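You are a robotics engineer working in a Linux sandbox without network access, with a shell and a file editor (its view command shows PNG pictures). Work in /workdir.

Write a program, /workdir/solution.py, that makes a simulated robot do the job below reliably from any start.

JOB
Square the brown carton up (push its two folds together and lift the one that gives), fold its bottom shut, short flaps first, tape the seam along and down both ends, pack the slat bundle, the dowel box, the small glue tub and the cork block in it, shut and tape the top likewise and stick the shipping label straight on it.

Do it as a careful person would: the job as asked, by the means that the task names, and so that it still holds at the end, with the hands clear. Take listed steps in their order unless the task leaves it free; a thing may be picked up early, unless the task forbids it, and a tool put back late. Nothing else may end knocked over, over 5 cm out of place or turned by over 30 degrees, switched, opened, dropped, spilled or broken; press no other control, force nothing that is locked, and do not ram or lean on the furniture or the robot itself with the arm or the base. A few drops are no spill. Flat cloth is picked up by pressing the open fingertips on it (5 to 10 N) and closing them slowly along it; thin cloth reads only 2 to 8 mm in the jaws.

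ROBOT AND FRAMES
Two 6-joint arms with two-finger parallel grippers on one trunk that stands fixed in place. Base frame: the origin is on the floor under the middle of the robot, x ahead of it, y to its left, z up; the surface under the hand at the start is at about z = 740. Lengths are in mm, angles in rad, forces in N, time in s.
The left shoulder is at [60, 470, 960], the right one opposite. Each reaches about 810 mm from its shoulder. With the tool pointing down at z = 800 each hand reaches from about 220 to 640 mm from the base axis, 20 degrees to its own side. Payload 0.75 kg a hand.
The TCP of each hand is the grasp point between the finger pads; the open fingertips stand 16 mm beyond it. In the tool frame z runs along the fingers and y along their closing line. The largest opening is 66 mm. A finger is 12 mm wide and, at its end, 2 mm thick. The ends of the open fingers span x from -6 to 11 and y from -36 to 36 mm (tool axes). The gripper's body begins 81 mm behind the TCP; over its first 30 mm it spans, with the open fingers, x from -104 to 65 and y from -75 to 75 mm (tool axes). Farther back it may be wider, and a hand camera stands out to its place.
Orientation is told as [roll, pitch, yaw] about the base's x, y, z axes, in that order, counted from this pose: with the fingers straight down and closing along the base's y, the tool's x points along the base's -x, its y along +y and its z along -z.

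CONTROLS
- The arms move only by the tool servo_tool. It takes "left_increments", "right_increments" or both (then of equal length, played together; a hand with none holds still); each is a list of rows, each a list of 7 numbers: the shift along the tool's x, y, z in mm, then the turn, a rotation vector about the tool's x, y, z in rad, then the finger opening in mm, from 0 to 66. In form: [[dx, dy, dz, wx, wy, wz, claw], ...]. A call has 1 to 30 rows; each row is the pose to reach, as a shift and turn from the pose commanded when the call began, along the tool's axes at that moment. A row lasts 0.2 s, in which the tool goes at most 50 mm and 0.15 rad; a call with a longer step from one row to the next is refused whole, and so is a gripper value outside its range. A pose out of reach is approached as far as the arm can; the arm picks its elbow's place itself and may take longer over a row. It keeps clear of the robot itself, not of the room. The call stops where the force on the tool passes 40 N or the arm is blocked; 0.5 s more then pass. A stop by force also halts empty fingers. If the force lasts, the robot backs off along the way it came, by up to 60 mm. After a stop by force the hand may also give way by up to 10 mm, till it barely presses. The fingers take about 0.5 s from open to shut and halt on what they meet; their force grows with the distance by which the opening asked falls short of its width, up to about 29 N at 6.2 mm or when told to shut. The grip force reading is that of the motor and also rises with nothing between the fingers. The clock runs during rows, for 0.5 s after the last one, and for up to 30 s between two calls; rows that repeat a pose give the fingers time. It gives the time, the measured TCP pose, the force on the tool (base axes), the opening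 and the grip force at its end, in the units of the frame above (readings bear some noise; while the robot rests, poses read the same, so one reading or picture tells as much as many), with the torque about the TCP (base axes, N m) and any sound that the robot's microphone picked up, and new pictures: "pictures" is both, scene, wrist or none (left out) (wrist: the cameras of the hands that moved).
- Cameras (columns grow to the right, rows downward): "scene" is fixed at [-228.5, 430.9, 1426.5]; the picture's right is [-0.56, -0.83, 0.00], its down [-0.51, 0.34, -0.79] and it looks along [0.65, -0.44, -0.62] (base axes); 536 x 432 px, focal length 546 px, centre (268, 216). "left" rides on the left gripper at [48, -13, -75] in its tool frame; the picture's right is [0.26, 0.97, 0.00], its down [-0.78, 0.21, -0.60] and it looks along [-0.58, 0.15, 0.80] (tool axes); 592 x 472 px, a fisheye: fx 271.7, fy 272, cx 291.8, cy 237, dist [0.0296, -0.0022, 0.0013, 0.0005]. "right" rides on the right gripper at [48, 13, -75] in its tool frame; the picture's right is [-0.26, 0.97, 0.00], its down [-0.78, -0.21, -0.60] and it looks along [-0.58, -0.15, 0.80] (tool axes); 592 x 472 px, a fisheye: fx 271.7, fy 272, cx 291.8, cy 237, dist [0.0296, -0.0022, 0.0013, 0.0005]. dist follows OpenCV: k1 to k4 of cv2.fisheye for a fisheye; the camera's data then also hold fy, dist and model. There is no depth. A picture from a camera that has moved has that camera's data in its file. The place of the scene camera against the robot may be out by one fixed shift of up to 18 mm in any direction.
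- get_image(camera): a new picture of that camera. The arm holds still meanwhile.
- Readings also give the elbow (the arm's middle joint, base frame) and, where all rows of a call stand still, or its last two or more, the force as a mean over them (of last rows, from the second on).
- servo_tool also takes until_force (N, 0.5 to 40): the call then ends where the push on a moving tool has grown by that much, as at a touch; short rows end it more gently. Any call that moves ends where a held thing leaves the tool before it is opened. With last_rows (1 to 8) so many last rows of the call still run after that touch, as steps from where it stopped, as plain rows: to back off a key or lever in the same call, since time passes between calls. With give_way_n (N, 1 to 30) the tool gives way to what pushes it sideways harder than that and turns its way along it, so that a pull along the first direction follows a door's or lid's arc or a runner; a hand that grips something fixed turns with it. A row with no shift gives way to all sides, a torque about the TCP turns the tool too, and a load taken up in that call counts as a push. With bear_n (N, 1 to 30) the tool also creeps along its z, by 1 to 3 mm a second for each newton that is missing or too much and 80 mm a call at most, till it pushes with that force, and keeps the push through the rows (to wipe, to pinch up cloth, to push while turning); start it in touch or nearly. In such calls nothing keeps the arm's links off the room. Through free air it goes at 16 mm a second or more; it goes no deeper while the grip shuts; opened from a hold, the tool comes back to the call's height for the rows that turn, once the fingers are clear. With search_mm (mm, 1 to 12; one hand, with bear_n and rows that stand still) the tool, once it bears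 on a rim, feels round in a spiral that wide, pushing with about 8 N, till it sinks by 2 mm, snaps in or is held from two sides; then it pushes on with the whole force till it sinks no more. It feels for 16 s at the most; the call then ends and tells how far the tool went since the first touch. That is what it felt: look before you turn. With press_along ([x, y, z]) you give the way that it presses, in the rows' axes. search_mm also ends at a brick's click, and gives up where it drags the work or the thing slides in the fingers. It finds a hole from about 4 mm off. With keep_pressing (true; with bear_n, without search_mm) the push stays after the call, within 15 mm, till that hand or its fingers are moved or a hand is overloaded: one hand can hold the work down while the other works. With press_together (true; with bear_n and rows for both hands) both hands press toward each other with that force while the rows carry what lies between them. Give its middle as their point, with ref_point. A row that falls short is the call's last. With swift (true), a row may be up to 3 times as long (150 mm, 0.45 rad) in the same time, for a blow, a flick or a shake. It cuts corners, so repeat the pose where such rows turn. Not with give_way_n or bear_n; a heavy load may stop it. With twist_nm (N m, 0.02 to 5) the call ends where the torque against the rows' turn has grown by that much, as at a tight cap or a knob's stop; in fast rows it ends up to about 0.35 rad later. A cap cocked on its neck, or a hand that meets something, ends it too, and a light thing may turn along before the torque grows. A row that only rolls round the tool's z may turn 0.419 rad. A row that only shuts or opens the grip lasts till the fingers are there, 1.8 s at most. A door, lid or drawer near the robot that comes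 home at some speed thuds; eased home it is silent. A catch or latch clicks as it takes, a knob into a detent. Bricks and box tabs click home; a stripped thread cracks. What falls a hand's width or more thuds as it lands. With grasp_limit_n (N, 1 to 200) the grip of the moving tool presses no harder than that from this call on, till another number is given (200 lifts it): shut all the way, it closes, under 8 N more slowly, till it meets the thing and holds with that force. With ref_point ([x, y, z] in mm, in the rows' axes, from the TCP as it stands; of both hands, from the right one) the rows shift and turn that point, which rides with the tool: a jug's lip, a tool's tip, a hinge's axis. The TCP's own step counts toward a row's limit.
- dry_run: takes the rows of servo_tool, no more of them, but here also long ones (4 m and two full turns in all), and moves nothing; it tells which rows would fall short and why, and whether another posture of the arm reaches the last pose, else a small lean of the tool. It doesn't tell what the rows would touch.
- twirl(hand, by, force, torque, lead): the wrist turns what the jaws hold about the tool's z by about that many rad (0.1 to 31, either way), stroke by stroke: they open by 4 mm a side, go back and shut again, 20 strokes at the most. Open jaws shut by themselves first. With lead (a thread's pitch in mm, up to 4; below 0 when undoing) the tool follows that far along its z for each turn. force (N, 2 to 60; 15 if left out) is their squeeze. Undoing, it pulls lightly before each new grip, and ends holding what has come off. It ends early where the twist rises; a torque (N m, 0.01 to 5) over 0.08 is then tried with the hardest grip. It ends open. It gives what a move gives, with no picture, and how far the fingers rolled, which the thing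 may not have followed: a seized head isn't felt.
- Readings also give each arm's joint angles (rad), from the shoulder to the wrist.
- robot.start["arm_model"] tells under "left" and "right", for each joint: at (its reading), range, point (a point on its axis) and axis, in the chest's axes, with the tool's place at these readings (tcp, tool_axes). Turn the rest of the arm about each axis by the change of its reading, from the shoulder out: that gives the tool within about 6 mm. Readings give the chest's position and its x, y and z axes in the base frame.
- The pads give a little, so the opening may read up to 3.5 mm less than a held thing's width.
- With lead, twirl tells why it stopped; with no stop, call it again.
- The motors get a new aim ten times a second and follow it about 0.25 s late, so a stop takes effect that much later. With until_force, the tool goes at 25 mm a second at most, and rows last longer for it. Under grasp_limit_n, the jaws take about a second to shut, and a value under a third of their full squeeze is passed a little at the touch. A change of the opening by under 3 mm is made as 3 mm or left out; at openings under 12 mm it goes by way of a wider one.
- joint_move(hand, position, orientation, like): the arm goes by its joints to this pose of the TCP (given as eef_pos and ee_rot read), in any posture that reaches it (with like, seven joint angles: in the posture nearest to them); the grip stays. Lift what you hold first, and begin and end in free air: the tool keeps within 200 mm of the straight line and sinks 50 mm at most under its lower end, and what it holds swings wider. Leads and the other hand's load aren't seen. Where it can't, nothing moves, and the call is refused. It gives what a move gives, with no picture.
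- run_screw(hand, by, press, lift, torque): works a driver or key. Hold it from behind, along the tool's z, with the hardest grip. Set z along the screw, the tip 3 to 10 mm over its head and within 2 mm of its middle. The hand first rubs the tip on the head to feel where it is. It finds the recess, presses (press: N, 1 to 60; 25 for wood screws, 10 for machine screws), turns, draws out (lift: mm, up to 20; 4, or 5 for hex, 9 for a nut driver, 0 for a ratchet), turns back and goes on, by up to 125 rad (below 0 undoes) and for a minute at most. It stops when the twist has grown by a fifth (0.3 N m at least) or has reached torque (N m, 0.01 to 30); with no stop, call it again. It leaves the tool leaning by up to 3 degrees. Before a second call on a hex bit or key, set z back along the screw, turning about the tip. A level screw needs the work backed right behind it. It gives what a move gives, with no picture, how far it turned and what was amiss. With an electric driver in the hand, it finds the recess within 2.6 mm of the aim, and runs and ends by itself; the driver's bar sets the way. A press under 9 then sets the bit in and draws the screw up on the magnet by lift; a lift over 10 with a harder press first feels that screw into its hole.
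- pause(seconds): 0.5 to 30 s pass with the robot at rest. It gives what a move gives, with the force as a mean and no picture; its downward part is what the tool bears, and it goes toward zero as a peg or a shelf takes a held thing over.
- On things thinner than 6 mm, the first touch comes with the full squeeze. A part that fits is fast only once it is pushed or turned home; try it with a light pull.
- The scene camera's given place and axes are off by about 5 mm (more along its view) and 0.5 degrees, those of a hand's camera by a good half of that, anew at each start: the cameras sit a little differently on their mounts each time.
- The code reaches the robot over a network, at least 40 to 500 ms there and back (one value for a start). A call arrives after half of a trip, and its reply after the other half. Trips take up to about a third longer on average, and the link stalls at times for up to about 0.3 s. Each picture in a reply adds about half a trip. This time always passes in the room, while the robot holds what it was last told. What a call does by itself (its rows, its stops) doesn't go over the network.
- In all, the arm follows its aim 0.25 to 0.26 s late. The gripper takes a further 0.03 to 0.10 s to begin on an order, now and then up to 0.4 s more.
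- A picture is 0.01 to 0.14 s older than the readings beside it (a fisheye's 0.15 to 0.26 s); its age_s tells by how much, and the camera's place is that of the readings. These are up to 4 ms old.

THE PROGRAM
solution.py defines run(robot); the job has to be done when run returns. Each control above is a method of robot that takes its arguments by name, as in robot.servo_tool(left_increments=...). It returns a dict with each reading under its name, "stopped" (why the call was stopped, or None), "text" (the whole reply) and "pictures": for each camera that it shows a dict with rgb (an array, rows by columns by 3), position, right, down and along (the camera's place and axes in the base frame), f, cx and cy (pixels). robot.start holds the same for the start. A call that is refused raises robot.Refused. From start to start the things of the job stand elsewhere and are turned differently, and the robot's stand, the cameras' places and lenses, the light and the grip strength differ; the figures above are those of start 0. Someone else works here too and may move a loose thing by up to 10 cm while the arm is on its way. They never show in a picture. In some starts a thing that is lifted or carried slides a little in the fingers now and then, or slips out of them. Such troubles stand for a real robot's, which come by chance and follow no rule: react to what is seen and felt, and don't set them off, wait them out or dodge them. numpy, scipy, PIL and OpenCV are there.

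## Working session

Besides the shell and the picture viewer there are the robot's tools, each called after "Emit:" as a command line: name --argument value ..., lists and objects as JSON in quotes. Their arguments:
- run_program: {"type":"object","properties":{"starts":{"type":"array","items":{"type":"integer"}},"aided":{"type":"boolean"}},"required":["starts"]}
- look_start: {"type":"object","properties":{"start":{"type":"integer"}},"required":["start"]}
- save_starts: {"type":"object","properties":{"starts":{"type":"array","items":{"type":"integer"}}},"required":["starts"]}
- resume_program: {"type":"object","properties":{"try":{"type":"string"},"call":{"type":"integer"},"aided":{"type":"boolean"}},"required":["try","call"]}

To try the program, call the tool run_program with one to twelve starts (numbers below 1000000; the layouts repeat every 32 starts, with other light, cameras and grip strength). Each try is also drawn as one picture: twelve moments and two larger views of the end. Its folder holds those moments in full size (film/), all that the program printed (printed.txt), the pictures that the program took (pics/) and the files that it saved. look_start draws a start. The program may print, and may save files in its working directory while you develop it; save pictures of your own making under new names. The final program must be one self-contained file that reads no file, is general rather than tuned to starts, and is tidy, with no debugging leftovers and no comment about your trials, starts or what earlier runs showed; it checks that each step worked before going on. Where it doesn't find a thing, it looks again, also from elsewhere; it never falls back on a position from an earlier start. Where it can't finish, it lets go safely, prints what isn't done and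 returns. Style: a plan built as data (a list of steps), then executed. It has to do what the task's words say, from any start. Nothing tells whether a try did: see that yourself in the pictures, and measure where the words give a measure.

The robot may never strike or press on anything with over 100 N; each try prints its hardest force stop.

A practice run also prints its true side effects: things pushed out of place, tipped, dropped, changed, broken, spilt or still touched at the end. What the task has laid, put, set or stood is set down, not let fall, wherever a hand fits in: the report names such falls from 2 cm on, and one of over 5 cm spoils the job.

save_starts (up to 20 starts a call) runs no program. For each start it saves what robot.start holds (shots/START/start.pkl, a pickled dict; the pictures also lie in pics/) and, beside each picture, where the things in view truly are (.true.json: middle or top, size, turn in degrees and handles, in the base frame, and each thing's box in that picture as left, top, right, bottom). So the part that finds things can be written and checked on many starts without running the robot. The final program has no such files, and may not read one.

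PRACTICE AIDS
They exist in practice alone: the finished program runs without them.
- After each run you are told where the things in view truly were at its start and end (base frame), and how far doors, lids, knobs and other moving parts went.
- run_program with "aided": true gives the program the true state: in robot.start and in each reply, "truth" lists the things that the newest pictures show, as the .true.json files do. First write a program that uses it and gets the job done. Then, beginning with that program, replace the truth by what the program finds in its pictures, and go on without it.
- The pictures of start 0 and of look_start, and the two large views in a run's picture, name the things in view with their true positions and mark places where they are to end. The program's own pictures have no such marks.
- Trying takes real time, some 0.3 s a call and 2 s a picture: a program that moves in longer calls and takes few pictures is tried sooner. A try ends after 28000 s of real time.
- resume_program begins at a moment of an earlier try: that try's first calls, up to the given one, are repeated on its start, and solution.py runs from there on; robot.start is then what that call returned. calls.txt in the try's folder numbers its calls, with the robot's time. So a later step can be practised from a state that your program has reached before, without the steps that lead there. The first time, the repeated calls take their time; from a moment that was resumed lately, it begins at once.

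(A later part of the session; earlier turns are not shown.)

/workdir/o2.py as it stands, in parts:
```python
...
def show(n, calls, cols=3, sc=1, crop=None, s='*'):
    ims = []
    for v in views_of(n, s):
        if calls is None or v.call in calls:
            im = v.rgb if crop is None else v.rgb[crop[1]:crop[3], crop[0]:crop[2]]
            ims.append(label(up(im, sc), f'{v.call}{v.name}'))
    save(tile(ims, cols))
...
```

Emit:
run_program --starts '[40,41,42,43,44,45,46,47]' --aided true

```text
start 40: the program ran to its end; ended at 617 s after 343 calls; force stops 0; side effects: none; picture: runs/091_start40/film.png
truly, at the start (base frame, mm): brown carton middle [500.0, 38.0, 742.0], turned -113.0 degrees; slat bundle middle [480.0, 361.0, 755.0], turned 142.0 degrees; brown carton inside top [464.0, 53.0, 818.0], turned -113.0 degrees; dowel box middle [372.0, 490.0, 757.0], turned 159.0 degrees; small glue tub middle [350.0, 337.0, 757.0], turned 3.0 degrees; cork block middle [605.0, 232.0, 754.0], turned -62.0 degrees; shipping label middle [552.0, -498.0, 815.0], turned -68.0 degrees; brown carton back bottom flap middle [365.0, -68.0, 751.0], turned to 0.0 degrees (shut 90.0, open 0.0); brown carton left bottom flap middle [440.0, 101.0, 748.0], turned to 0.0 degrees (shut 90.0, open 0.0); brown carton back wall middle [442.0, -100.0, 751.0], turned to 178.0 degrees (shut 90.0, open 0.0); brown carton front bottom flap middle [423.0, 71.0, 742.0], turned to 0.0 degrees (shut 90.0, open 0.0); brown carton left wall middle [514.0, 71.0, 748.0], turned to 2.0 degrees (shut 90.0, open 0.0); brown carton back top flap middle [520.0, -132.0, 751.0], turned to 0.0 degrees (shut 90.0, open 0.0); brown carton left top flap middle [588.0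, 40.0, 748.0], turned to 0.0 degrees (shut 90.0, open 0.0); brown carton front top flap middle [578.0, 6.0, 742.0], turned to 0.0 degrees (shut 90.0, open 0.0)
truly, at the end (base frame, mm): brown carton middle [357.0, -42.0, 787.0], turned 155.0 degrees; slat bundle middle [480.0, 361.0, 755.0], turned 143.0 degrees; brown carton inside top [389.0, 28.0, 748.0], turned 155.0 degrees; dowel box middle [372.0, 490.0, 757.0], turned 159.0 degrees; small glue tub middle [350.0, 337.0, 757.0], turned 3.0 degrees; cork block middle [605.0, 232.0, 754.0], turned -62.0 degrees; shipping label middle [552.0, -498.0, 815.0], turned -68.0 degrees; brown carton back top flap middle [416.0, 100.0, 871.0], turned to -0.3 degrees (shut 90.0, open 0.0); brown carton back wall middle [416.0, 100.0, 787.0], turned to 92.4 degrees (shut 90.0, open 0.0); brown carton back bottom flap middle [400.0, 65.0, 742.0], turned to 90.2 degrees (shut 90.0, open 0.0); brown carton right top flap middle [285.0, 76.0, 867.0], turned to 0.2 degrees (shut 90.0, open 0.0); brown carton right wall middle [285.0, 76.0, 787.0], turned to 87.6 degrees (shut 90.0, open 0.0); leaflet middle [787.0, 124.0, 873.0], turned -92.0 degrees; brown carton left top flap middle [488.0, -18.0, 867.0], turned to 0.0 degrees (shut 90.0, open 0.0); brown carton left wall middle [488.0, -18.0, 787.0], turned to 87.6 degrees (shut 90.0, open 0.0); brown carton front bottom flap middle [373.0, -7.0, 742.0], turned to 90.2 degrees (shut 90.0, open 0.0)
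truly, parts that move: brown carton back bottom flap turns from 90 (shut) to 0 (open) degrees: 0 at the start, -7.2 to 90.3 on the way, 90.2 at the end; brown carton left bottom flap turns from 90 (shut) to 0 (open) degrees: 0 at the start, 0 to 96.9 on the way, 89.8 at the end; brown carton back wall turns from 90 (shut) to 0 (open) degrees: 178 at the start, 45 to 178 on the way, 92.4 at the end; brown carton front bottom flap turns from 90 (shut) to 0 (open) degrees: 0 at the start, -1.5 to 90.3 on the way, 90.2 at the end; brown carton left wall turns from 90 (shut) to 0 (open) degrees: 2 at the start, 2 to 135 on the way, 87.6 at the end; brown carton back top flap turns from 90 (shut) to 0 (open) degrees: 0 at the start, -1.9 to 2.7 on the way, -0.3 at the end; brown carton left top flap turns from 90 (shut) to 0 (open) degrees: 0 at the start, 0 to 0 on the way, 0 at the end; brown carton front top flap turns from 90 (shut) to 0 (open) degrees: 0 at the start, 0 to 19.9 on the way, 8.1 at the end

start 41: the program ran to its end; ended at 1563 s after 808 calls; force stops 0; side effects: none; picture: runs/091_start41/film.png
truly, at the start (base frame, mm): brown carton middle [516.0, -37.0, 742.0], turned -92.0 degrees; slat bundle middle [433.0, 175.0, 755.0], turned -1.0 degrees; brown carton inside top [476.0, -35.0, 818.0], turned -92.0 degrees; dowel box middle [434.0, 341.0, 757.0], turned 102.0 degrees; small glue tub middle [639.0, 296.0, 757.0], turned 82.0 degrees; cork block middle [571.0, 197.0, 754.0], turned 129.0 degrees; shipping label middle [534.0, -564.0, 815.0], turned -117.0 degrees; brown carton left bottom flap middle [437.0, 1.0, 748.0], turned to 0.0 degrees (shut 90.0, open 0.0); brown carton front bottom flap middle [432.0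, -34.0, 742.0], turned to 0.0 degrees (shut 90.0, open 0.0); brown carton left wall middle [517.0, -2.0, 748.0], turned to 2.0 degrees (shut 90.0, open 0.0); brown carton back bottom flap middle [426.0, -183.0, 751.0], turned to 0.0 degrees (shut 90.0, open 0.0); brown carton right bottom flap middle [429.0, -219.0, 744.0], turned to -0.0 degrees (shut 90.0, open 0.0); brown carton back wall middle [510.0, -187.0, 751.0], turned to 178.0 degrees (shut 90.0, open 0.0); brown carton left top flap middle [597.0, -5.0, 748.0], turned to 0.0 degrees (shut 90.0, open 0.0); brown carton right wall middle [509.0, -222.0, 744.0], turned to 2.0 degrees (shut 90.0, open 0.0); brown carton front top flap middle [600.0, -40.0, 742.0], turned to 0.0 degrees (shut 90.0, open 0.0)
truly, at the end (base frame, mm): brown carton middle [351.0, -127.0, 787.0], turned 144.0 degrees; shipping label middle [375.0, -89.0, 835.0], turned -126.0 degrees; red tape gun middle [512.0, -402.0, 769.0], turned -11.0 degrees; label feeder middle [557.0, -575.0, 777.0], turned -117.0 degrees; brown carton front top flap middle [374.0, -96.0, 833.0], turned to 90.1 degrees (shut 90.0, open 0.0); brown carton left top flap middle [453.0, -107.0, 829.0], turned to 89.8 degrees (shut 90.0, open 0.0); brown carton left wall middle [485.0, -128.0, 787.0], turned to 87.5 degrees (shut 90.0, open 0.0); brown carton back top flap middle [414.0, -30.0, 833.0], turned to 90.1 degrees (shut 90.0, open 0.0); brown carton right top flap middle [335.0, -19.0, 829.0], turned to 89.8 degrees (shut 90.0, open 0.0)
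truly, parts that move: brown carton left bottom flap turns from 90 (shut) to 0 (open) degrees: 0 at the start, 0 to 92.3 on the way, 89.7 at the end; brown carton front bottom flap turns from 90 (shut) to 0 (open) degrees: 0 at the start, -1.5 to 90.3 on the way, 90 at the end; brown carton left wall turns from 90 (shut) to 0 (open) degrees: 2 at the start, 2 to 135 on the way, 87.5 at the end; brown carton back bottom flap turns from 90 (shut) to 0 (open) degrees: 0 at the start, -7.4 to 90.3 on the way, 90 at the end; brown carton right bottom flap turns from 90 (shut) to 0 (open) degrees: -0 at the start, -0 to 94.9 on the way, 89.7 at the end; brown carton back wall turns from 90 (shut) to 0 (open) degrees: 178 at the start, 45 to 178 on the way, 92.5 at the end; brown carton left top flap turns from 90 (shut) to 0 (open) degrees: 0 at the start, 0 to 99 on the way, 89.8 at the end; brown carton right wall turns from 90 (shut) to 0 (open) degrees: 2 at the start, 2 to 88.4 on the way, 87.5 at the end

start 42: the program ran to its end; ended at 1304 s after 715 calls; force stops 0; side effects: none; picture: runs/091_start42/film.png
truly, at the start (base frame, mm): brown carton middle [330.0, 74.0, 742.0], turned -95.0 degrees; slat bundle middle [370.0, 307.0, 755.0], turned 158.0 degrees; brown carton inside top [290.0, 78.0, 818.0], turned -95.0 degrees; dowel box middle [331.0, 418.0, 757.0], turned -168.0 degrees; small glue tub middle [510.0, 393.0, 757.0], turned -55.0 degrees; shipping label middle [503.0, -483.0, 815.0], turned -92.0 degrees; brown carton back wall middle [317.0, -75.0, 751.0], turned to 178.0 degrees (shut 90.0, open 0.0); brown carton back top flap middle [400.0, -82.0, 751.0], turned to 0.0 degrees (shut 90.0, open 0.0); brown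 carton back bottom flap middle [233.0, -68.0, 751.0], turned to 0.0 degrees (shut 90.0, open 0.0); brown carton front top flap middle [413.0, 67.0, 742.0], turned to 0.0 degrees (shut 90.0, open 0.0); brown carton left wall middle [333.0, 109.0, 748.0], turned to 2.0 degrees (shut 90.0, open 0.0); brown carton left top flap middle [412.0, 103.0, 748.0], turned to 0.0 degrees (shut 90.0, open 0.0); brown carton front bottom flap middle [246.0, 81.0, 742.0], turned to 0.0 degrees (shut 90.0, open 0.0); brown carton left bottom flap middle [253.0, 116.0, 748.0], turned to 0.0 degrees (shut 90.0, open 0.0); red tape gun middle [448.0, -270.0, 769.0], turned 16.0 degrees; leaflet middle [761.0, 14.0, 873.0], turned -88.0 degrees
truly, at the end (base frame, mm): brown carton middle [429.0, -15.0, 787.0], turned 147.0 degrees; brown carton inside top [471.0, 49.0, 748.0], turned 147.0 degrees; shipping label middle [452.0, 22.0, 835.0], turned 59.0 degrees; label feeder middle [529.0, -484.0, 777.0], turned -92.0 degrees; red tape gun middle [450.0, -272.0, 769.0], turned 13.0 degrees; brown carton right top flap middle [409.0, 89.0, 829.0], turned to 89.7 degrees (shut 90.0, open 0.0); brown carton right wall middle [377.0, 110.0, 787.0], turned to 89.5 degrees (shut 90.0, open 0.0); brown carton back top flap middle [491.0, 82.0, 833.0], turned to 90.0 degrees (shut 90.0, open 0.0); brown carton back wall middle [512.0, 114.0, 787.0], turned to 90.5 degrees (shut 90.0, open 0.0)
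truly, parts that move: brown carton back wall turns from 90 (shut) to 0 (open) degrees: 178 at the start, 45 to 178 on the way, 90.5 at the end; brown carton back top flap turns from 90 (shut) to 0 (open) degrees: 0 at the start, -4.2 to 90.3 on the way, 90 at the end; brown carton back bottom flap turns from 90 (shut) to 0 (open) degrees: 0 at the start, -5.8 to 90.3 on the way, 90 at the end; brown carton front top flap turns from 90 (shut) to 0 (open) degrees: 0 at the start, -0.7 to 90.3 on the way, 90 at the end; brown carton left wall turns from 90 (shut) to 0 (open) degrees: 2 at the start, 2 to 135 on the way, 89.5 at the end; brown carton left top flap turns from 90 (shut) to 0 (open) degrees: 0 at the start, 0 to 99.4 on the way, 89.7 at the end; brown carton front bottom flap turns from 90 (shut) to 0 (open) degrees: 0 at the start, -1.5 to 90.3 on the way, 90 at the end; brown carton left bottom flap turns from 90 (shut) to 0 (open) degrees: 0 at the start, 0 to 90.9 on the way, 89.7 at the end

start 43: the program ran to its end; ended at 1451 s after 771 calls; force stops 0; side effects: none; picture: runs/091_start43/film.png
truly, at the start (base frame, mm): brown carton middle [483.0, 25.0, 742.0], turned -90.0 degrees; slat bundle middle [356.0, 212.0, 755.0], turned 102.0 degrees; brown carton inside top [443.0, 25.0, 818.0], turned -90.0 degrees; dowel box middle [557.0, 235.0, 757.0], turned -69.0 degrees; small glue tub middle [613.0, 369.0, 757.0], turned -81.0 degrees; cork block middle [678.0, 191.0, 754.0], turned 74.0 degrees; shipping label middle [543.0, -495.0, 815.0], turned -90.0 degrees; brown carton back bottom flap middle [399.0, -125.0, 751.0], turned to 0.0 degrees (shut 90.0, open 0.0); brown carton front bottom flap middle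 [399.0, 25.0, 742.0], turned to 0.0 degrees (shut 90.0, open 0.0); brown carton left bottom flap middle [403.0, 60.0, 748.0], turned to 0.0 degrees (shut 90.0, open 0.0); brown carton back wall middle [483.0, -125.0, 751.0], turned to 178.0 degrees (shut 90.0, open 0.0); brown carton left wall middle [483.0, 60.0, 748.0], turned to 2.0 degrees (shut 90.0, open 0.0); brown carton back top flap middle [567.0, -125.0, 751.0], turned to 0.0 degrees (shut 90.0, open 0.0); brown carton front top flap middle [567.0, 25.0, 742.0], turned to 0.0 degrees (shut 90.0, open 0.0); brown carton left top flap middle [563.0, 60.0, 748.0], turned to 0.0 degrees (shut 90.0, open 0.0)
truly, at the end (base frame, mm): brown carton middle [348.0, -121.0, 787.0], turned 142.0 degrees; shipping label middle [373.0, -90.0, 835.0], turned 53.0 degrees; red tape gun middle [516.0, -347.0, 769.0], turned -1.0 degrees; label feeder middle [569.0, -495.0, 777.0], turned -90.0 degrees; brown carton left top flap middle [449.0, -104.0, 829.0], turned to 89.8 degrees (shut 90.0, open 0.0); brown carton front top flap middle [371.0, -91.0, 833.0], turned to 90.1 degrees (shut 90.0, open 0.0); brown carton left wall middle [481.0, -126.0, 787.0], turned to 87.5 degrees (shut 90.0, open 0.0); brown carton back top flap middle [413.0, -26.0, 833.0], turned to 90.1 degrees (shut 90.0, open 0.0)
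truly, parts that move: brown carton back bottom flap turns from 90 (shut) to 0 (open) degrees: 0 at the start, -4.7 to 90.3 on the way, 90 at the end; brown carton front bottom flap turns from 90 (shut) to 0 (open) degrees: 0 at the start, -1.5 to 90.3 on the way, 90 at the end; brown carton left bottom flap turns from 90 (shut) to 0 (open) degrees: 0 at the start, 0 to 94.9 on the way, 89.7 at the end; brown carton back wall turns from 90 (shut) to 0 (open) degrees: 178 at the start, 45 to 178 on the way, 92.5 at the end; brown carton left wall turns from 90 (shut) to 0 (open) degrees: 2 at the start, 2 to 135 on the way, 87.5 at the end; brown carton back top flap turns from 90 (shut) to 0 (open) degrees: 0 at the start, -2.7 to 90.3 on the way, 90.1 at the end; brown carton front top flap turns from 90 (shut) to 0 (open) degrees: 0 at the start, -0.4 to 90.3 on the way, 90.1 at the end; brown carton left top flap turns from 90 (shut) to 0 (open) degrees: 0 at the start, 0 to 94.3 on the way, 89.8 at the end

start 44: the program ran to its end; ended at 1591 s after 768 calls; force stops 0; side effects: none; picture: runs/091_start44/film.png
truly, at the start (base frame, mm): brown carton middle [487.0, 77.0, 742.0], turned -92.0 degrees; slat bundle middle [690.0, 188.0, 755.0], turned 97.0 degrees; brown carton inside top [448.0, 78.0, 818.0], turned -92.0 degrees; dowel box middle [393.0, 274.0, 757.0], turned -18.0 degrees; small glue tub middle [594.0, 371.0, 757.0], turned -146.0 degrees; cork block middle [486.0, 302.0, 754.0], turned -81.0 degrees; shipping label middle [543.0, -495.0, 815.0], turned -90.0 degrees; brown carton back bottom flap middle [399.0, -70.0, 751.0], turned to 0.0 degrees (shut 90.0, open 0.0); brown carton back wall middle [482.0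, -73.0, 751.0], turned to 178.0 degrees (shut 90.0, open 0.0); brown carton front bottom flap middle [404.0, 80.0, 742.0], turned to 0.0 degrees (shut 90.0, open 0.0); brown carton left bottom flap middle [409.0, 114.0, 748.0], turned to 0.0 degrees (shut 90.0, open 0.0); brown carton back top flap middle [566.0, -76.0, 751.0], turned to 0.0 degrees (shut 90.0, open 0.0); brown carton left wall middle [488.0, 112.0, 748.0], turned to 2.0 degrees (shut 90.0, open 0.0); brown carton left top flap middle [568.0, 109.0, 748.0], turned to 0.0 degrees (shut 90.0, open 0.0); brown carton front top flap middle [571.0, 74.0, 742.0], turned to 0.0 degrees (shut 90.0, open 0.0); red tape gun middle [512.0, -341.0, 769.0], turned 10.0 degrees
truly, at the end (base frame, mm): brown carton middle [351.0, -125.0, 787.0], turned 143.0 degrees; shipping label middle [382.0, -95.0, 835.0], turned -126.0 degrees; red tape gun middle [516.0, -349.0, 769.0], turned -2.0 degrees; label feeder middle [569.0, -495.0, 777.0], turned -90.0 degrees; brown carton left top flap middle [452.0, -107.0, 829.0], turned to 89.8 degrees (shut 90.0, open 0.0); brown carton front top flap middle [374.0, -95.0, 833.0], turned to 90.1 degrees (shut 90.0, open 0.0); brown carton left wall middle [484.0, -129.0, 787.0], turned to 87.4 degrees (shut 90.0, open 0.0); brown carton back top flap middle [415.0, -29.0, 833.0], turned to 90.1 degrees (shut 90.0, open 0.0)
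truly, parts that move: brown carton back bottom flap turns from 90 (shut) to 0 (open) degrees: 0 at the start, -7.4 to 90.3 on the way, 90 at the end; brown carton back wall turns from 90 (shut) to 0 (open) degrees: 178 at the start, 45 to 178 on the way, 92.6 at the end; brown carton front bottom flap turns from 90 (shut) to 0 (open) degrees: 0 at the start, -1.5 to 90.3 on the way, 90 at the end; brown carton left bottom flap turns from 90 (shut) to 0 (open) degrees: 0 at the start, 0 to 96.4 on the way, 89.7 at the end; brown carton back top flap turns from 90 (shut) to 0 (open) degrees: 0 at the start, -4 to 90.3 on the way, 90.1 at the end; brown carton left wall turns from 90 (shut) to 0 (open) degrees: 2 at the start, 2 to 135 on the way, 87.4 at the end; brown carton left top flap turns from 90 (shut) to 0 (open) degrees: 0 at the start, 0 to 96.3 on the way, 89.8 at the end; brown carton front top flap turns from 90 (shut) to 0 (open) degrees: 0 at the start, -1.3 to 90.3 on the way, 90.1 at the end

start 45: the program ran to its end; ended at 1454 s after 805 calls; force stops 0; side effects: none; picture: runs/091_start45/film.png
truly, at the start (base frame, mm): brown carton middle [416.0, 151.0, 742.0], turned -98.0 degrees; slat bundle middle [381.0, 344.0, 755.0], turned -22.0 degrees; brown carton inside top [377.0, 156.0, 818.0], turned -98.0 degrees; dowel box middle [387.0, 486.0, 757.0], turned -150.0 degrees; small glue tub middle [497.0, 477.0, 757.0], turned -12.0 degrees; cork block middle [548.0, 347.0, 754.0], turned 53.0 degrees; shipping label middle [449.0, -406.0, 815.0], turned -127.0 degrees; brown carton back bottom flap middle [312.0, 14.0, 751.0], turned to 0.0 degrees (shut 90.0, open 0.0); brown carton back wall middle [395.0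, 2.0, 751.0], turned to 178.0 degrees (shut 90.0, open 0.0); brown carton front bottom flap middle [333.0, 162.0, 742.0], turned to 0.0 degrees (shut 90.0, open 0.0); brown carton left bottom flap middle [341.0, 196.0, 748.0], turned to 0.0 degrees (shut 90.0, open 0.0); brown carton back top flap middle [478.0, -9.0, 751.0], turned to 0.0 degrees (shut 90.0, open 0.0); brown carton left wall middle [421.0, 185.0, 748.0], turned to 2.0 degrees (shut 90.0, open 0.0); brown carton front top flap middle [499.0, 139.0, 742.0], turned to 0.0 degrees (shut 90.0, open 0.0); brown carton left top flap middle [500.0, 174.0, 748.0], turned to 0.0 degrees (shut 90.0, open 0.0); red tape gun middle [469.0, -195.0, 769.0], turned 6.0 degrees
truly, at the end (base frame, mm): brown carton middle [429.0, -19.0, 787.0], turned 147.0 degrees; brown carton inside top [470.0, 46.0, 748.0], turned 147.0 degrees; shipping label middle [449.0, 19.0, 835.0], turned 60.0 degrees; label feeder middle [470.0, -421.0, 777.0], turned -127.0 degrees; red tape gun middle [467.0, -197.0, 769.0], turned 7.0 degrees; brown carton right top flap middle [406.0, 89.0, 829.0], turned to 89.8 degrees (shut 90.0, open 0.0); brown carton right wall middle [373.0, 108.0, 787.0], turned to 87.4 degrees (shut 90.0, open 0.0); brown carton back top flap middle [485.0, 82.0, 833.0], turned to 90.1 degrees (shut 90.0, open 0.0); brown carton back wall middle [506.0, 114.0, 787.0], turned to 92.6 degrees (shut 90.0, open 0.0)
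truly, parts that move: brown carton back bottom flap turns from 90 (shut) to 0 (open) degrees: 0 at the start, -7.7 to 90.3 on the way, 90 at the end; brown carton back wall turns from 90 (shut) to 0 (open) degrees: 178 at the start, 45 to 178 on the way, 92.6 at the end; brown carton front bottom flap turns from 90 (shut) to 0 (open) degrees: 0 at the start, -1.5 to 90.3 on the way, 90 at the end; brown carton left bottom flap turns from 90 (shut) to 0 (open) degrees: 0 at the start, 0 to 97.1 on the way, 89.7 at the end; brown carton back top flap turns from 90 (shut) to 0 (open) degrees: 0 at the start, -4.5 to 90.3 on the way, 90.1 at the end; brown carton left wall turns from 90 (shut) to 0 (open) degrees: 2 at the start, 2 to 135 on the way, 87.4 at the end; brown carton front top flap turns from 90 (shut) to 0 (open) degrees: 0 at the start, -1.9 to 90.3 on the way, 90.1 at the end; brown carton left top flap turns from 90 (shut) to 0 (open) degrees: 0 at the start, 0 to 97.8 on the way, 89.8 at the end

start 46: the program ran to its end; ended at 1260 s after 700 calls; force stops 0; side effects: none; picture: runs/091_start46/film.png
truly, at the start (base frame, mm): brown carton middle [451.0, 176.0, 742.0], turned -93.0 degrees; slat bundle middle [652.0, 448.0, 755.0], turned -98.0 degrees; brown carton inside top [412.0, 178.0, 818.0], turned -93.0 degrees; dowel box middle [559.0, 525.0, 757.0], turned -79.0 degrees; small glue tub middle [511.0, 415.0, 757.0], turned -160.0 degrees; cork block middle [653.0, 209.0, 754.0], turned -118.0 degrees; shipping label middle [543.0, -395.0, 815.0], turned -90.0 degrees; brown carton back bottom flap middle [360.0, 31.0, 751.0], turned to 0.0 degrees (shut 90.0, open 0.0); brown carton right bottom flap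 middle [362.0, -4.0, 744.0], turned to -0.0 degrees (shut 90.0, open 0.0); brown carton back wall middle [444.0, 27.0, 751.0], turned to 178.0 degrees (shut 90.0, open 0.0); brown carton right wall middle [442.0, -9.0, 744.0], turned to 2.0 degrees (shut 90.0, open 0.0); brown carton front bottom flap middle [368.0, 181.0, 742.0], turned to 0.0 degrees (shut 90.0, open 0.0); brown carton left bottom flap middle [373.0, 215.0, 748.0], turned to 0.0 degrees (shut 90.0, open 0.0); brown carton right top flap middle [522.0, -13.0, 744.0], turned to -0.0 degrees (shut 90.0, open 0.0); brown carton back top flap middle [528.0, 22.0, 751.0], turned to 0.0 degrees (shut 90.0, open 0.0); brown carton left wall middle [453.0, 211.0, 748.0], turned to 2.0 degrees (shut 90.0, open 0.0)
truly, at the end (base frame, mm): brown carton middle [352.0, -125.0, 787.0], turned 142.0 degrees; shipping label middle [378.0, -91.0, 835.0], turned 52.0 degrees; label feeder middle [569.0, -395.0, 777.0], turned -90.0 degrees; red tape gun middle [519.0, -240.0, 769.0], turned 12.0 degrees; brown carton left top flap middle [454.0, -110.0, 829.0], turned to 89.8 degrees (shut 90.0, open 0.0); brown carton front top flap middle [376.0, -95.0, 833.0], turned to 90.1 degrees (shut 90.0, open 0.0); brown carton left wall middle [485.0, -132.0, 787.0], turned to 87.4 degrees (shut 90.0, open 0.0); brown carton back top flap middle [418.0, -31.0, 833.0], turned to 90.1 degrees (shut 90.0, open 0.0)
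truly, parts that move: brown carton back bottom flap turns from 90 (shut) to 0 (open) degrees: 0 at the start, -7.5 to 90.3 on the way, 90 at the end; brown carton right bottom flap turns from 90 (shut) to 0 (open) degrees: -0 at the start, -0 to 97.9 on the way, 89.7 at the end; brown carton back wall turns from 90 (shut) to 0 (open) degrees: 178 at the start, 45 to 178 on the way, 92.6 at the end; brown carton right wall turns from 90 (shut) to 0 (open) degrees: 2 at the start, 2 to 135 on the way, 87.4 at the end; brown carton front bottom flap turns from 90 (shut) to 0 (open) degrees: 0 at the start, -1.5 to 90.3 on the way, 90 at the end; brown carton left bottom flap turns from 90 (shut) to 0 (open) degrees: 0 at the start, 0 to 92.4 on the way, 89.7 at the end; brown carton right top flap turns from 90 (shut) to 0 (open) degrees: -0 at the start, -0 to 100.6 on the way, 89.8 at the end; brown carton back top flap turns from 90 (shut) to 0 (open) degrees: 0 at the start, -3.4 to 90.3 on the way, 90.1 at the end

start 47: the program ran to its end; ended at 1257 s after 585 calls; force stops 1, the hardest at 40 N; side effects: pk carton front bottom is still touched; picture: runs/091_start47/film.png
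truly, at the start (base frame, mm): brown carton middle [433.0, 75.0, 742.0], turned -90.0 degrees; slat bundle middle [451.0, 364.0, 755.0], turned -178.0 degrees; brown carton inside top [393.0, 75.0, 818.0], turned -90.0 degrees; dowel box middle [431.0, 476.0, 757.0], turned 71.0 degrees; small glue tub middle [609.0, 54.0, 757.0], turned 3.0 degrees; cork block middle [610.0, 206.0, 754.0], turned 98.0 degrees; shipping label middle [493.0, -445.0, 815.0], turned -90.0 degrees; brown carton back bottom flap middle [349.0, -75.0, 751.0], turned to 0.0 degrees (shut 90.0, open 0.0); brown carton back wall middle [433.0, -75.0, 751.0], turned to 178.0 degrees (shut 90.0, open 0.0); brown carton left bottom flap middle [353.0, 110.0, 748.0], turned to 0.0 degrees (shut 90.0, open 0.0); brown carton front bottom flap middle [349.0, 75.0, 742.0], turned to 0.0 degrees (shut 90.0, open 0.0); brown carton back top flap middle [517.0, -75.0, 751.0], turned to 0.0 degrees (shut 90.0, open 0.0); brown carton left wall middle [433.0, 110.0, 748.0], turned to 2.0 degrees (shut 90.0, open 0.0); brown carton left top flap middle [513.0, 110.0, 748.0], turned to 0.0 degrees (shut 90.0, open 0.0); red tape gun middle [462.0, -291.0, 769.0], turned 10.0 degrees
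truly, at the end (base frame, mm): brown carton middle [232.0, -49.0, 837.0], turned 133.0 degrees; slat bundle middle [272.0, 20.0, 818.0], turned -151.0 degrees; dowel box middle [310.0, -57.0, 774.0], turned 45.0 degrees; cork block middle [320.0, -71.0, 800.0], turned 45.0 degrees; shipping label middle [493.0, -445.0, 815.0], turned -90.0 degrees; brown carton right top flap middle [263.0, 35.0, 938.0], turned to 46.4 degrees (shut 90.0, open 0.0); brown carton back top flap middle [372.0, 30.0, 907.0], turned to -0.4 degrees (shut 90.0, open 0.0); brown carton front top flap middle [264.0, -77.0, 909.0], turned to 2.4 degrees (shut 90.0, open 0.0); brown carton right wall middle [221.0, 76.0, 893.0], turned to 88.3 degrees (shut 90.0, open 0.0); brown carton back wall middle [341.0, 60.0, 835.0], turned to 91.7 degrees (shut 90.0, open 0.0); brown carton right bottom flap middle [229.0, 67.0, 837.0], turned to 89.7 degrees (shut 90.0, open 0.0); brown carton left top flap middle [354.0, -66.0, 848.0], turned to 61.2 degrees (shut 90.0, open 0.0); brown carton back bottom flap middle [296.0, 49.0, 797.0], turned to 89.8 degrees (shut 90.0, open 0.0); brown carton left wall middle [352.0, -66.0, 779.0], turned to 88.3 degrees (shut 90.0, open 0.0); brown carton left bottom flap middle [313.0, -28.0, 763.0], turned to 89.7 degrees (shut 90.0, open 0.0)
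truly, parts that move: brown carton back bottom flap turns from 90 (shut) to 0 (open) degrees: 0 at the start, -6 to 90.3 on the way, 89.8 at the end; brown carton back wall turns from 90 (shut) to 0 (open) degrees: 178 at the start, 45 to 178 on the way, 91.7 at the end; brown carton left bottom flap turns from 90 (shut) to 0 (open) degrees: 0 at the start, 0 to 91.8 on the way, 89.7 at the end; brown carton front bottom flap turns from 90 (shut) to 0 (open) degrees: 0 at the start, -1.5 to 90.3 on the way, 90 at the end; brown carton back top flap turns from 90 (shut) to 0 (open) degrees: 0 at the start, -5.2 to 1.8 on the way, -0.4 at the end; brown carton left wall turns from 90 (shut) to 0 (open) degrees: 2 at the start, 2 to 135 on the way, 88.3 at the end; brown carton left top flap turns from 90 (shut) to 0 (open) degrees: 0 at the start, 0 to 104.2 on the way, 61.2 at the end; brown carton front top flap turns from 90 (shut) to 0 (open) degrees: 0 at the start, -0.5 to 36.4 on the way, 2.4 at the end
```

```bash
cd /workdir; SKIP=s,G,grip,down python3 f.py 91 40; SKIP=s,G,grip,down python3 f.py 91 47
```

```text
==091_start40
<survey 44>; touch 2.4 0.3; contact -0.4 18.8; R 95 5 -1 0; 1 1 1; 452 -79 819 y-114 c93 0 0 0 0; <square_up 75>; <stand_up 96>; <fold_short_flaps 111>; ! 133 row 11 left hand: the held thing left the tool; <fold_front_flap 142>; C#147 129 0.56 383 -76 862 y-32 c88 14 90 89 90 TRUE 387 -76 860 y-31 c87 13 90 90 90 -1 0 15 0 a1; C#151 168 0.60 384 -76 862 y-32 c88 14 90 89 89 TRUE 386 -76 860 y-31 c87 13 90 90 90 -1 0 15 0 a0; C#157 269 0.68 382 -80 862 y-31 c88 90 90 90 90 TRUE 381 -79 861 y-31 c88 90 90 90 90 0 0 18 0 a1; <fold_back_flap 157>; C#180 260 0.72 381 -78 863 y-31 c88 90 90 91 90 TRUE 381 -78 861 y-31 c88 90 90 90 90 1 0 18 0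 a0; C#191 259 0.72 379 -79 864 y-31 c88 90 90 91 90 TRUE 379 -78 862 y-30 c88 90 90 90 90 0 0 18 0 a1; C#201 254 0.73 379 -79 864 y-31 c88 90 90 90 90 TRUE 378 -78 863 y-30 c88 90 90 90 90 0 0 18 0 a0; C#212 222 0.68 382 -77 861 y-31 c88 90 90 91 90 TRUE 381 -77 860 y-30 c88 90 90 90 90 1 0 18 0 a1; C#225 118 0.59 380 -72 862 y-29 c87 88 90 89 90 TRUE 383 -72 861 y-28 c88 90 90 90 90 1 0 18 0 a1; C#230 128 0.61 380 -72 862 y-29 c87 89 90 90 90 TRUE 382 -73 861 y-28 c88 90 90 90 90 0 0 18 0 a1; C#243 98 0.58 384 -74 862 y-29 c90 92 90 91 90 TRUE 383 -73 861 y-28 c88 90 90 90 90 0 0 18 0 a1; <tape_seam 254>; <put_back 265>; C#275 383 0.62 383 -70 863 y-28 c88 90 90 89 90 TRUE 383 -70 861 y-28 c88 90 90 90 90 1 0 8 0 a0; tape 40 44 83 81 80 81 81 80 80 96 95; <check_tape 275>; <park 277>; C#286 116 0.60 383 -69 863 y-29 c88 89 90 89 90 TRUE 383 -70 861 y-28 c88 90 90 90 90 1 0 8 0 a0; <turn_over 296>; <park 299>; pick -3.0 l0; left -3; ease 19, 29, 33, 45, 56, 51, 46; dist 121, 77, 48, 35, 12, 6, -3; ball -3 6 348 -23 926 21 -92 7 -117.; hands 250, 260, 270, 290, 323, 340, 352; Trying to pack the slat bundle: the hands cannot get there.; L#328 feeder 32 0.54 551 -506 814 y-71 e 5 -4 -1 y-2; <start_afresh 328>; pick -3.3 l0; left -3; ease 21, 30, 34, 45, 56, 52, 46; dist 121, 77, 47, 33, 11, 6, -4; ball -4 6 351 -12 916 21 -77 7 -112.; hands 251, 261, 271, 291, 324, 340, 348; Trying to pack the slat bundle: the hands cannot get there.; NOT DONE pack the slat bundle

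==091_start47
<survey 44>; spot gun 10.0 530., -290., -15; ! 57 row 5 right hand: the held thing left the tool; <make_room 84>; touch 0.0 0.1; contact 0.9 19.4; R 95 3 -3 5; -2 0 3; 432 -49 821 y-91 c94 0 0 0 0; <square_up 116>; <stand_up 136>; <fold_short_flaps 151>; ! 172 row 12 left hand: the held thing left the tool; <fold_front_flap 181>; C#186 262 0.65 387 -68 862 y-33 c88 13 91 91 89 TRUE 389 -69 861 y-32 c88 13 90 90 90 -4 0 11 0 a0; C#192 236 0.71 388 -66 862 y-33 c89 91 90 89 90 TRUE 390 -66 861 y-33 c88 90 90 90 90 -1 0 9 0 a1; <fold_back_flap 192>; C#212 212 0.71 389 -65 862 y-33 c88 91 90 89 90 TRUE 390 -65 861 y-33 c88 90 90 90 90 0 0 7 0 a0; C#222 205 0.72 389 -63 862 y-32 c89 91 90 89 90 TRUE 390 -63 861 y-32 c88 90 90 90 90 0 0 7 0 a1; C#234 257 0.70 387 -63 862 y-32 c88 89 90 91 90 TRUE 389 -63 861 y-32 c88 90 90 90 90 0 0 7 0 a0; C#240 212 0.71 387 -63 862 y-32 c88 89 90 90 90 TRUE 389 -64 861 y-32 c88 90 90 90 90 0 0 7 0 a0; C#252 128 0.58 388 -64 862 y-32 c89 89 90 90 90 TRUE 389 -64 861 y-32 c88 90 90 90 90 0 0 7 0 a0; <tape_seam 262>; <put_back 272>; tape 36 40 77 77 77 77 76 71 60 76 78; <check_tape 285>; <park 287>; <turn_over 306>; <park 309>; P slat True -43 -1 -27 yaw -90 tilt 0; in slat 0.61 0.64 0.00 0.00 0.24 0.00* 0.00; <slat 342>; P dowel True 44 -27 -25 yaw 91 tilt 0; in dowel 0.67 0.65 0.40 0.35 0.36 0.28 0.24; <dowel 380>; spot tub 8.0 460., 390., 45; ! 396 row 4 left hand: the force on the tool passed its limit at 40 N the readings are from after the stop; stop #396 l 615 53 858 err 13.3 -4.8 13.5 -3.1 -1.7 1.8 F 5 -2 0 w 65.0 0.1; stop #396 r 376 -420 1023 err 3.7 2.5 5.1 0.8 -0.6 -0.4 F -0 -0 1 w 31.6 0.1; Trying to pack the glue tub: row 4 left hand: the force on the tool passed its limit at 40 N the readings are from after the stop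; the commanded pose is now the measured one.; <start_afresh 418>; spot tub 8.0 460., 390., 45; P tub True -43 -33 5 yaw -33 tilt 0; in tub 0.77 0.40 0.79; <tub 477>; P cork True 43 -25 5 yaw 90 tilt 0; in cork 0.79 0.32* 0.28 0.36 0.27* 0.37 0.22; <cork 511>; <slide_to_work 530>; <fold_short_flaps 544>; C#560 -40 0.36 376 -21 787 y-37 c95 -1 93 -1 73 TRUE 379 -22 829 y-38 c92 0 104 3 47 90 90 90 90 a25; Trying to shut and tape the top: the carton is not where it should be.; C#578 -75 0.35 291 -1 791 y-47 c91 0 57 -1 61 TRUE 288 2 836 y-48 c92 0 61 2 46 90 90 90 90 a31; Trying to shut and tape the top: the carton is not where it should be.; NOT DONE shut and tape the top
```

```bash
cd /workdir && for s in 41 42 43 44 45 46; do SKIP=s,G,grip,down,C,touch,contact,R python3 f.py 91 $s | sed 's/<[a-z_]* [0-9]*>; //g'; done; cat pl.py; cat o2.py | head -60
```

```text
==091_start41
spot slat 8.0 410., 240., 0; spot gun 10.0 580., -390., -15; ! 180 row 1 left hand: the held thing left the tool; tape 51 55 73 73 72 72 72 66 56 83 74; pick -1.1 l0; pick -1.4 l0; P slat True -46 0 -29 yaw -91 tilt 0; in slat 0.56 0.24 0.00 0.00 0.39 0.00* 0.00; L#377 dowel -0 0.00 434 302 757 y-139 e 4 -40 0 y-61; P dowel True 42 -28 -26 yaw 89 tilt 0; in dowel 0.71 0.77 0.28 0.32 0.37 0.20 0.17; ! 436 row 8 left hand: the held thing left the tool; P tub True -46 -36 4 yaw 80 tilt 0; in tub 0.72 0.37 0.13 0.74; P cork True 43 -28 5 yaw 91 tilt 0; in cork 0.74 0.33 0.29 0.31* 0.34* 0.34 0.25*; tape 59 57 74 74 76 74 71 67 56 73 73; feeder 12 12.; label 0.55 3 1 -11 -6 -18 -2; P label True 2 -33 46 yaw -91 tilt 0; label 0.79 -1 -1 1 0 1 -1; ALL DONE 143

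==091_start42
spot gun 10.0 530., -290., -15; tape 39 48 82 78 74 73 76 71 68 79 72; P slat True -44 2 -28 yaw -89 tilt 0; in slat 0.57 0.35* 0.00 0.00 0.22 0.00* 0.00*; P dowel True 44 -26 -25 yaw -90 tilt 0; in dowel 0.68 0.70 0.40 0.39 0.36 0.18 0.17; P tub True -46 -36 6 yaw 17 tilt 0; in tub 0.72 0.35 0.74; P cork True 43 -24 7 yaw 90 tilt 0; in cork 0.77 0.42 0.29* 0.01 0.12 0.39* 0.33; tape 58 58 77 75 75 78 73 72 64 68 68; L#621 feeder 51 0.51 494 -488 811 y-95 e 1 -3 -4 y-3; feeder 15 15.; label 0.38 5 1 -3 -1 4 -3; P label True 2 -33 48 yaw 91 tilt 0; label 0.73 -2 -1 0 1 2 1; ALL DONE 191

==091_start43
spot slat 8.0 385., 265., 45; spot gun 10.0 605., -340., -15; tape 46 50 78 74 72 72 71 67 64 92 97; pick -0.5 l0; P slat True -45 1 -28 yaw 90 tilt 0; in slat 0.69 0.59 0.01* 0.14* 0.14 0.00* 0.00*; P dowel True 46 -24 -26 yaw -90 tilt 0; in dowel 0.67 0.78 0.56 0.37 0.41 0.38 0.22; P tub True -46 -35 7 yaw -87 tilt 0; in tub 0.72 0.36 0.16 0.74; spot cork 8.0 485., 315., 0; P cork True 41 -24 5 yaw -91 tilt 0; in cork 0.55 0.20 0.24 0.31* 0.29 0.39* 0.27; tape 53 55 78 74 76 76 75 68 57 90 79; feeder 9 9.; label 0.43 -2 0 -5 -10 3 1; P label True 6 -37 47 yaw 90 tilt 0; label 0.77 3 4 0 1 1 2; ALL DONE 168

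==091_start44
tape 45 49 71 72 73 73 72 69 59 82 84; spot slat 8.0 610., 240., 45; P slat True -43 0 -28 yaw 90 tilt 0; in slat 0.67 0.61 0.00 0.00 0.50 0.00* 0.00*; P dowel True 42 -23 -26 yaw 86 tilt 0; in dowel 0.68 0.74 0.56 0.40 0.48 0.30 0.30; P tub True -46 -36 3 yaw -123 tilt 0; in tub 0.77 0.33 0.14 0.27 0.81; P cork True 45 -25 5 yaw -92 tilt 0; in cork 0.79 0.39* 0.23 0.36 0.29* 0.25 0.38; ! 531 row 30 left hand: the held thing left the tool; tape 61 56 75 72 74 76 76 71 63 81 76; feeder 9 9.; label 0.47 -1 -8 2 -4 -8 -1; label 0.41 -1 0 2 -3 -8 0; P label True 12 -34 46 yaw -89 tilt 0; label 0.75 0 10 0 1 2 0; ALL DONE 138

==091_start45
spot slat 7.0 610., 240., 90; spot gun 10.0 630., -265., 0; tape 24 28 77 77 76 77 78 77 79 93 90; REFUSED 351 servo_tool row 1 steps farther than a row can; nothing moved 0; Trying to pack the slat bundle: row 1 steps farther than a row can; nothing moved.; P slat True -44 2 -27 yaw -91 tilt 0; in slat 0.54 0.60 0.00* 0.00 0.47 0.00* 0.00*; P dowel True 44 -25 -25 yaw -90 tilt 0; in dowel 0.64 0.65 0.46 0.36 0.42 0.36 0.22; P tub True -48 -35 6 yaw 63 tilt 0; in tub 0.67 0.34 0.70; P cork True 42 -25 6 yaw 90 tilt 0; in cork 0.79 0.29* 0.27* 0.29 0.40* 0.37 0.25*; ! 563 row 11 left hand: the held thing left the tool; tape 49 48 78 78 77 78 79 81 79 87 73; L#693 feeder 44 0.50 449 -410 814 y-128 e 4 -4 -1 y-0; feeder 9 9.; label 0.44 1 -7 -8 -7 8 -3; label 0.51 -1 -5 -10 -8 10 0; P label True 2 -35 47 yaw 93 tilt 0; label 0.75 1 0 0 1 0 3; L#776 gun 57 0.80 632 -270 769 y2 e 0 2 0 y4; ALL DONE 125

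==091_start46
tape 40 43 74 76 76 75 73 71 61 82 82; L#276 slat -61 0.00 646 454 754 y-99 e 0 -1 -1 y-1; pick -0.9 l0; pick -1.7 l0; P slat True -44 3 -29 yaw -89 tilt 0; in slat 0.58 0.64 0.00 0.00 0.36 0.00 0.00; P dowel True 45 -25 -25 yaw -89 tilt 0; in dowel 0.72 0.77 0.48 0.36 0.36 0.22 0.25; L#355 tub 16 0.64 503 407 757 y-169 e -3 -13 0 y-0; L#357 tub 14 0.60 503 407 757 y-169 e -2 -13 0 y-0; P tub True -47 -35 5 yaw -81 tilt 0; in tub 0.72 0.36 0.11 0.74; spot cork 8.0 510., 390., 45; P cork True 44 -25 5 yaw 90 tilt 0; in cork 0.78 0.32 0.33* 0.07 0.13 0.40* 0.31; tape 50 49 76 76 77 76 75 71 59 75 71; feeder 12 12.; label 0.28 1 -32 -1 -2 0 -8; P label True 7 -37 47 yaw 90 tilt 0; label 0.82 0 2 1 0 1 0; ALL DONE 119
"""pl.py RUN START FIRST LAST : logged ends of plays"""
from o2 import *
run, s, a, b = map(int, sys.argv[1:5])
I = lambda a: ' '.join(str(int(round(x))) for x in np.ravel(a))
for k, n, d in runlog(run, s):
    if k == 'play' and a <= n <= b:
        print(n, *[f"{h[0]}({len(v['rows'])}) {I(v['aim'][:3,3])} err {I((v['now']-v['aim'])[:3,3])} r {I(np.degrees(rotvec(v['now']@inv(v['aim']))))} F {I(v['force'])} w{v['width']:.1f} |" for h, v in d.items()])
import glob, pickle, os, json, sys
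for f in sorted(glob.glob('/workdir/src/*.py')): exec(compile(open(f).read(), f, 'exec'))
np.set_printoptions(precision=2, suppress=True, linewidth=200)
def shot(s):
    d = pickle.load(open(f'/workdir/shots/{s}/start.pkl', 'rb')); th = {}
    for c in ['scene', 'left', 'right']:
        for t in json.load(open(f'/workdir/shots/{s}/pics/000_{c}.true.json'))['things']: th.setdefault(t['name'], dict(t))
    return d, th
def rundir(n=None, s='*'):
    if n is None: n = max(int(d.split('_')[0]) for d in os.listdir('/workdir/runs'))
    return sorted(glob.glob(f"/workdir/runs/{int(n):03d}_start{s}") or glob.glob(f"/workdir/runs/{int(n):03d}_*"))[0]
def runlog(n=None, s='*'): return pickle.load(open(rundir(n, s) + '/log.pkl', 'rb'))
def save(im, n='a'): cv2.imwrite(f'/workdir/v/{n}.png', im[..., ::-1] if im.ndim == 3 else im)
def tile(ims, cols):
    H=max(i.shape[0] for i in ims); W=max(i.shape[1] for i in ims); cols=min(cols,len(ims)); rows=(len(ims)+cols-1)//cols
    M=np.zeros((rows*H,cols*W,3),np.uint8)
    for k,i in enumerate(ims): M[k//cols*H:k//cols*H+i.shape[0],k%cols*W:k%cols*W+i.shape[1]]=i if i.ndim==3 else i[...,None]
    return M
_d = shot(15)[0]; LA, RA = Arm('left', _d), Arm('right', _d)
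def views_of(n=None, s='*'):
    out = []
    for k, c, d in runlog(n, s):
        if k == 'view':
            v = object.__new__(View); v.__dict__.update(d); v.call = c; v.arm = {'left': LA, 'right': RA}.get(v.name); out.append(v)
    return out
def label(im, t):
    im = np.ascontiguousarray(im).copy(); cv2.putText(im, str(t), (3, 14), 0, .5, (255, 255, 0), 1); return im
def panels(T, wall=2, flaps={}):
    """dict name -> (pose, size) ; pose origin at panel centre"""
    out = {}; t = 3.5
    P = T @ shift(-110, 0, t / 2)
    for name, w, a in (('f', 220, wall), ('r', 150, 180 - wall), ('b', 220, wall), ('l', 150, 0)):
        M = P @ shift(w / 2, 0, -t / 2); h = 45.5 if w == 220 else 42
        out[name + 'w'] = (M, vec(w, 2 * h, t))
        for e, s in (('b', -1), ('t', 1)):
            out[name + e + 'f'] = (M @ shift(0, s * h, 0) @ turn(X, s * flaps.get(name + e + 'f', 0)) @ shift(0, s * 37.5, 0), vec(w - 6, 75, t))
        P = P @ shift(w, 0, 0) @ turn(Y, -a)
    return out
def draw_box(im, v, T, size, col=(0, 255, 0), sc=1):
    c = np.array([[x, y, z] for x in (-.5, .5) for y in (-.5, .5) for z in (-.5, .5)]) * size
    for i in range(8):
        for k in (1, 2, 4):
            if not i & k:
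                p = (v.project(apply(T, np.linspace(c[i], c[i | k], 12))) + .5) * sc - .5
                cv2.polylines(im, [np.clip(p * 16, -1e6, 1e6).astype(np.int32)], False, col, 1, cv2.LINE_AA, 4)
def up(im, sc): return cv2.resize(im, None, fx=sc, fy=sc, interpolation=cv2.INTER_CUBIC if sc > 1 else cv2.INTER_AREA)
def show(n, calls, cols=3, sc=1, crop=None, s='*'):
    ims = []
    for v in views_of(n, s):
        if calls is None or v.call in calls:
            im = v.rgb if crop is None else v.rgb[crop[1]:crop[3], crop[0]:crop[2]]
            ims.append(label(up(im, sc), f'{v.call}{v.name}'))
    save(tile(ims, cols))
def rectify(v, T, x0, x1, y0, y1, sc=3, grid=20):
    xs, ys = np.arange(x0, x1, 1 / sc), np.arange(y1, y0, -1 / sc)
    G = np.stack([*np.meshgrid(xs, ys), np.zeros((len(ys), len(xs)))], -1)
    uv = v.project(apply(T, G)).astype(np.float32); im = cv2.remap(v.rgb, uv[..., 0], uv[..., 1], cv2.INTER_CUBIC)
    if grid:
        for x in range(int(np.ceil(x0 / grid)) * grid, int(x1), grid):
            cv2.putText(im, str(x), (int((x - x0) * sc) - 8, 10), 0, .35, (255, 255, 0), 1)
```

```bash
cd /workdir && A=1 python3 f.py 91 47 | sed 's/.*<cork 511>/<cork 511>/' | tail -1; ./py pl.py 91 47 540 562
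```

```text
<cork 511>; pick 19.9 r2; C#517 214 0.58 390 29 789 y-28 c91 0 0 0 0 e1.6; C#523 185 0.57 389 -17 789 y-30 c91 0 1 0 0 e1.8; C#530 253 0.61 392 -65 789 y-33 c92 0 0 -1 -1 e1.7; <slide_to_work 530>; pick 6.3 l0 r1; C#538 282 0.64 392 -65 789 y-33 c92 0 0 -1 -1 e1.6; C#544 187 0.69 392 -62 789 y-32 c92 -1 98 -1 56 e1.9; <fold_short_flaps 544>; pick 5.4 l0; C#549 256 0.68 392 -62 789 y-32 c92 0 99 0 56 e1.9; C#555 115 0.64 389 -60 789 y-34 c93 0 96 38 97 e3.5; C#560 -40 0.36 376 -21 787 y-37 c95 -1 93 -1 73 TRUE 379 -22 829 y-38 c92 0 104 3 47 90 90 90 90 a25; Trying to shut and tape the top: the carton is not where it should be.; pick 20.0 l0; pick 20.0 r0; C#578 -75 0.35 291 -1 791 y-47 c91 0 57 -1 61 TRUE 288 2 836 y-48 c92 0 61 2 46 90 90 90 90 a31; Trying to shut and tape the top: the carton is not where it should be.; NOT DONE shut and tape the top
541 l(13) 321 -17 928 err 0 0 1 r 0 0 0 F 3 -9 -1 w28.3 |
545 l(15) 280 -83 955 err 0 0 1 r 0 0 0 F -3 11 -2 w28.3 |
546 l(1) 280 -83 955 err 0 -1 1 r 0 0 0 F -1 6 -1 w44.5 |
551 l(48) 298 -74 847 err -8 -1 -3 r 1 -1 -1 F -2 -1 5 w12.9 |
557 l(41) 278 -74 957 err 4 6 -20 r 2 1 1 F 3 -2 -13 w50.4 |
561 l(2) 278 -74 957 err 3 3 -8 r 1 0 1 F 2 -3 -8 w50.4 | r(2) 437 -86 851 err -3 2 0 r 0 0 0 F 5 3 6 w28.0 |
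562 l(3) 278 -74 957 err 3 3 -8 r 1 0 1 F 3 -4 -8 w50.4 |
```

```bash
cd /workdir && rm -f v/a.png && cat > /tmp/s1.py <<'E'
from o2 import *
show(91, [553,554,555,558,559,560], cols=3, s=47)
E
./py /tmp/s1.py
```

```text
(no output)
```

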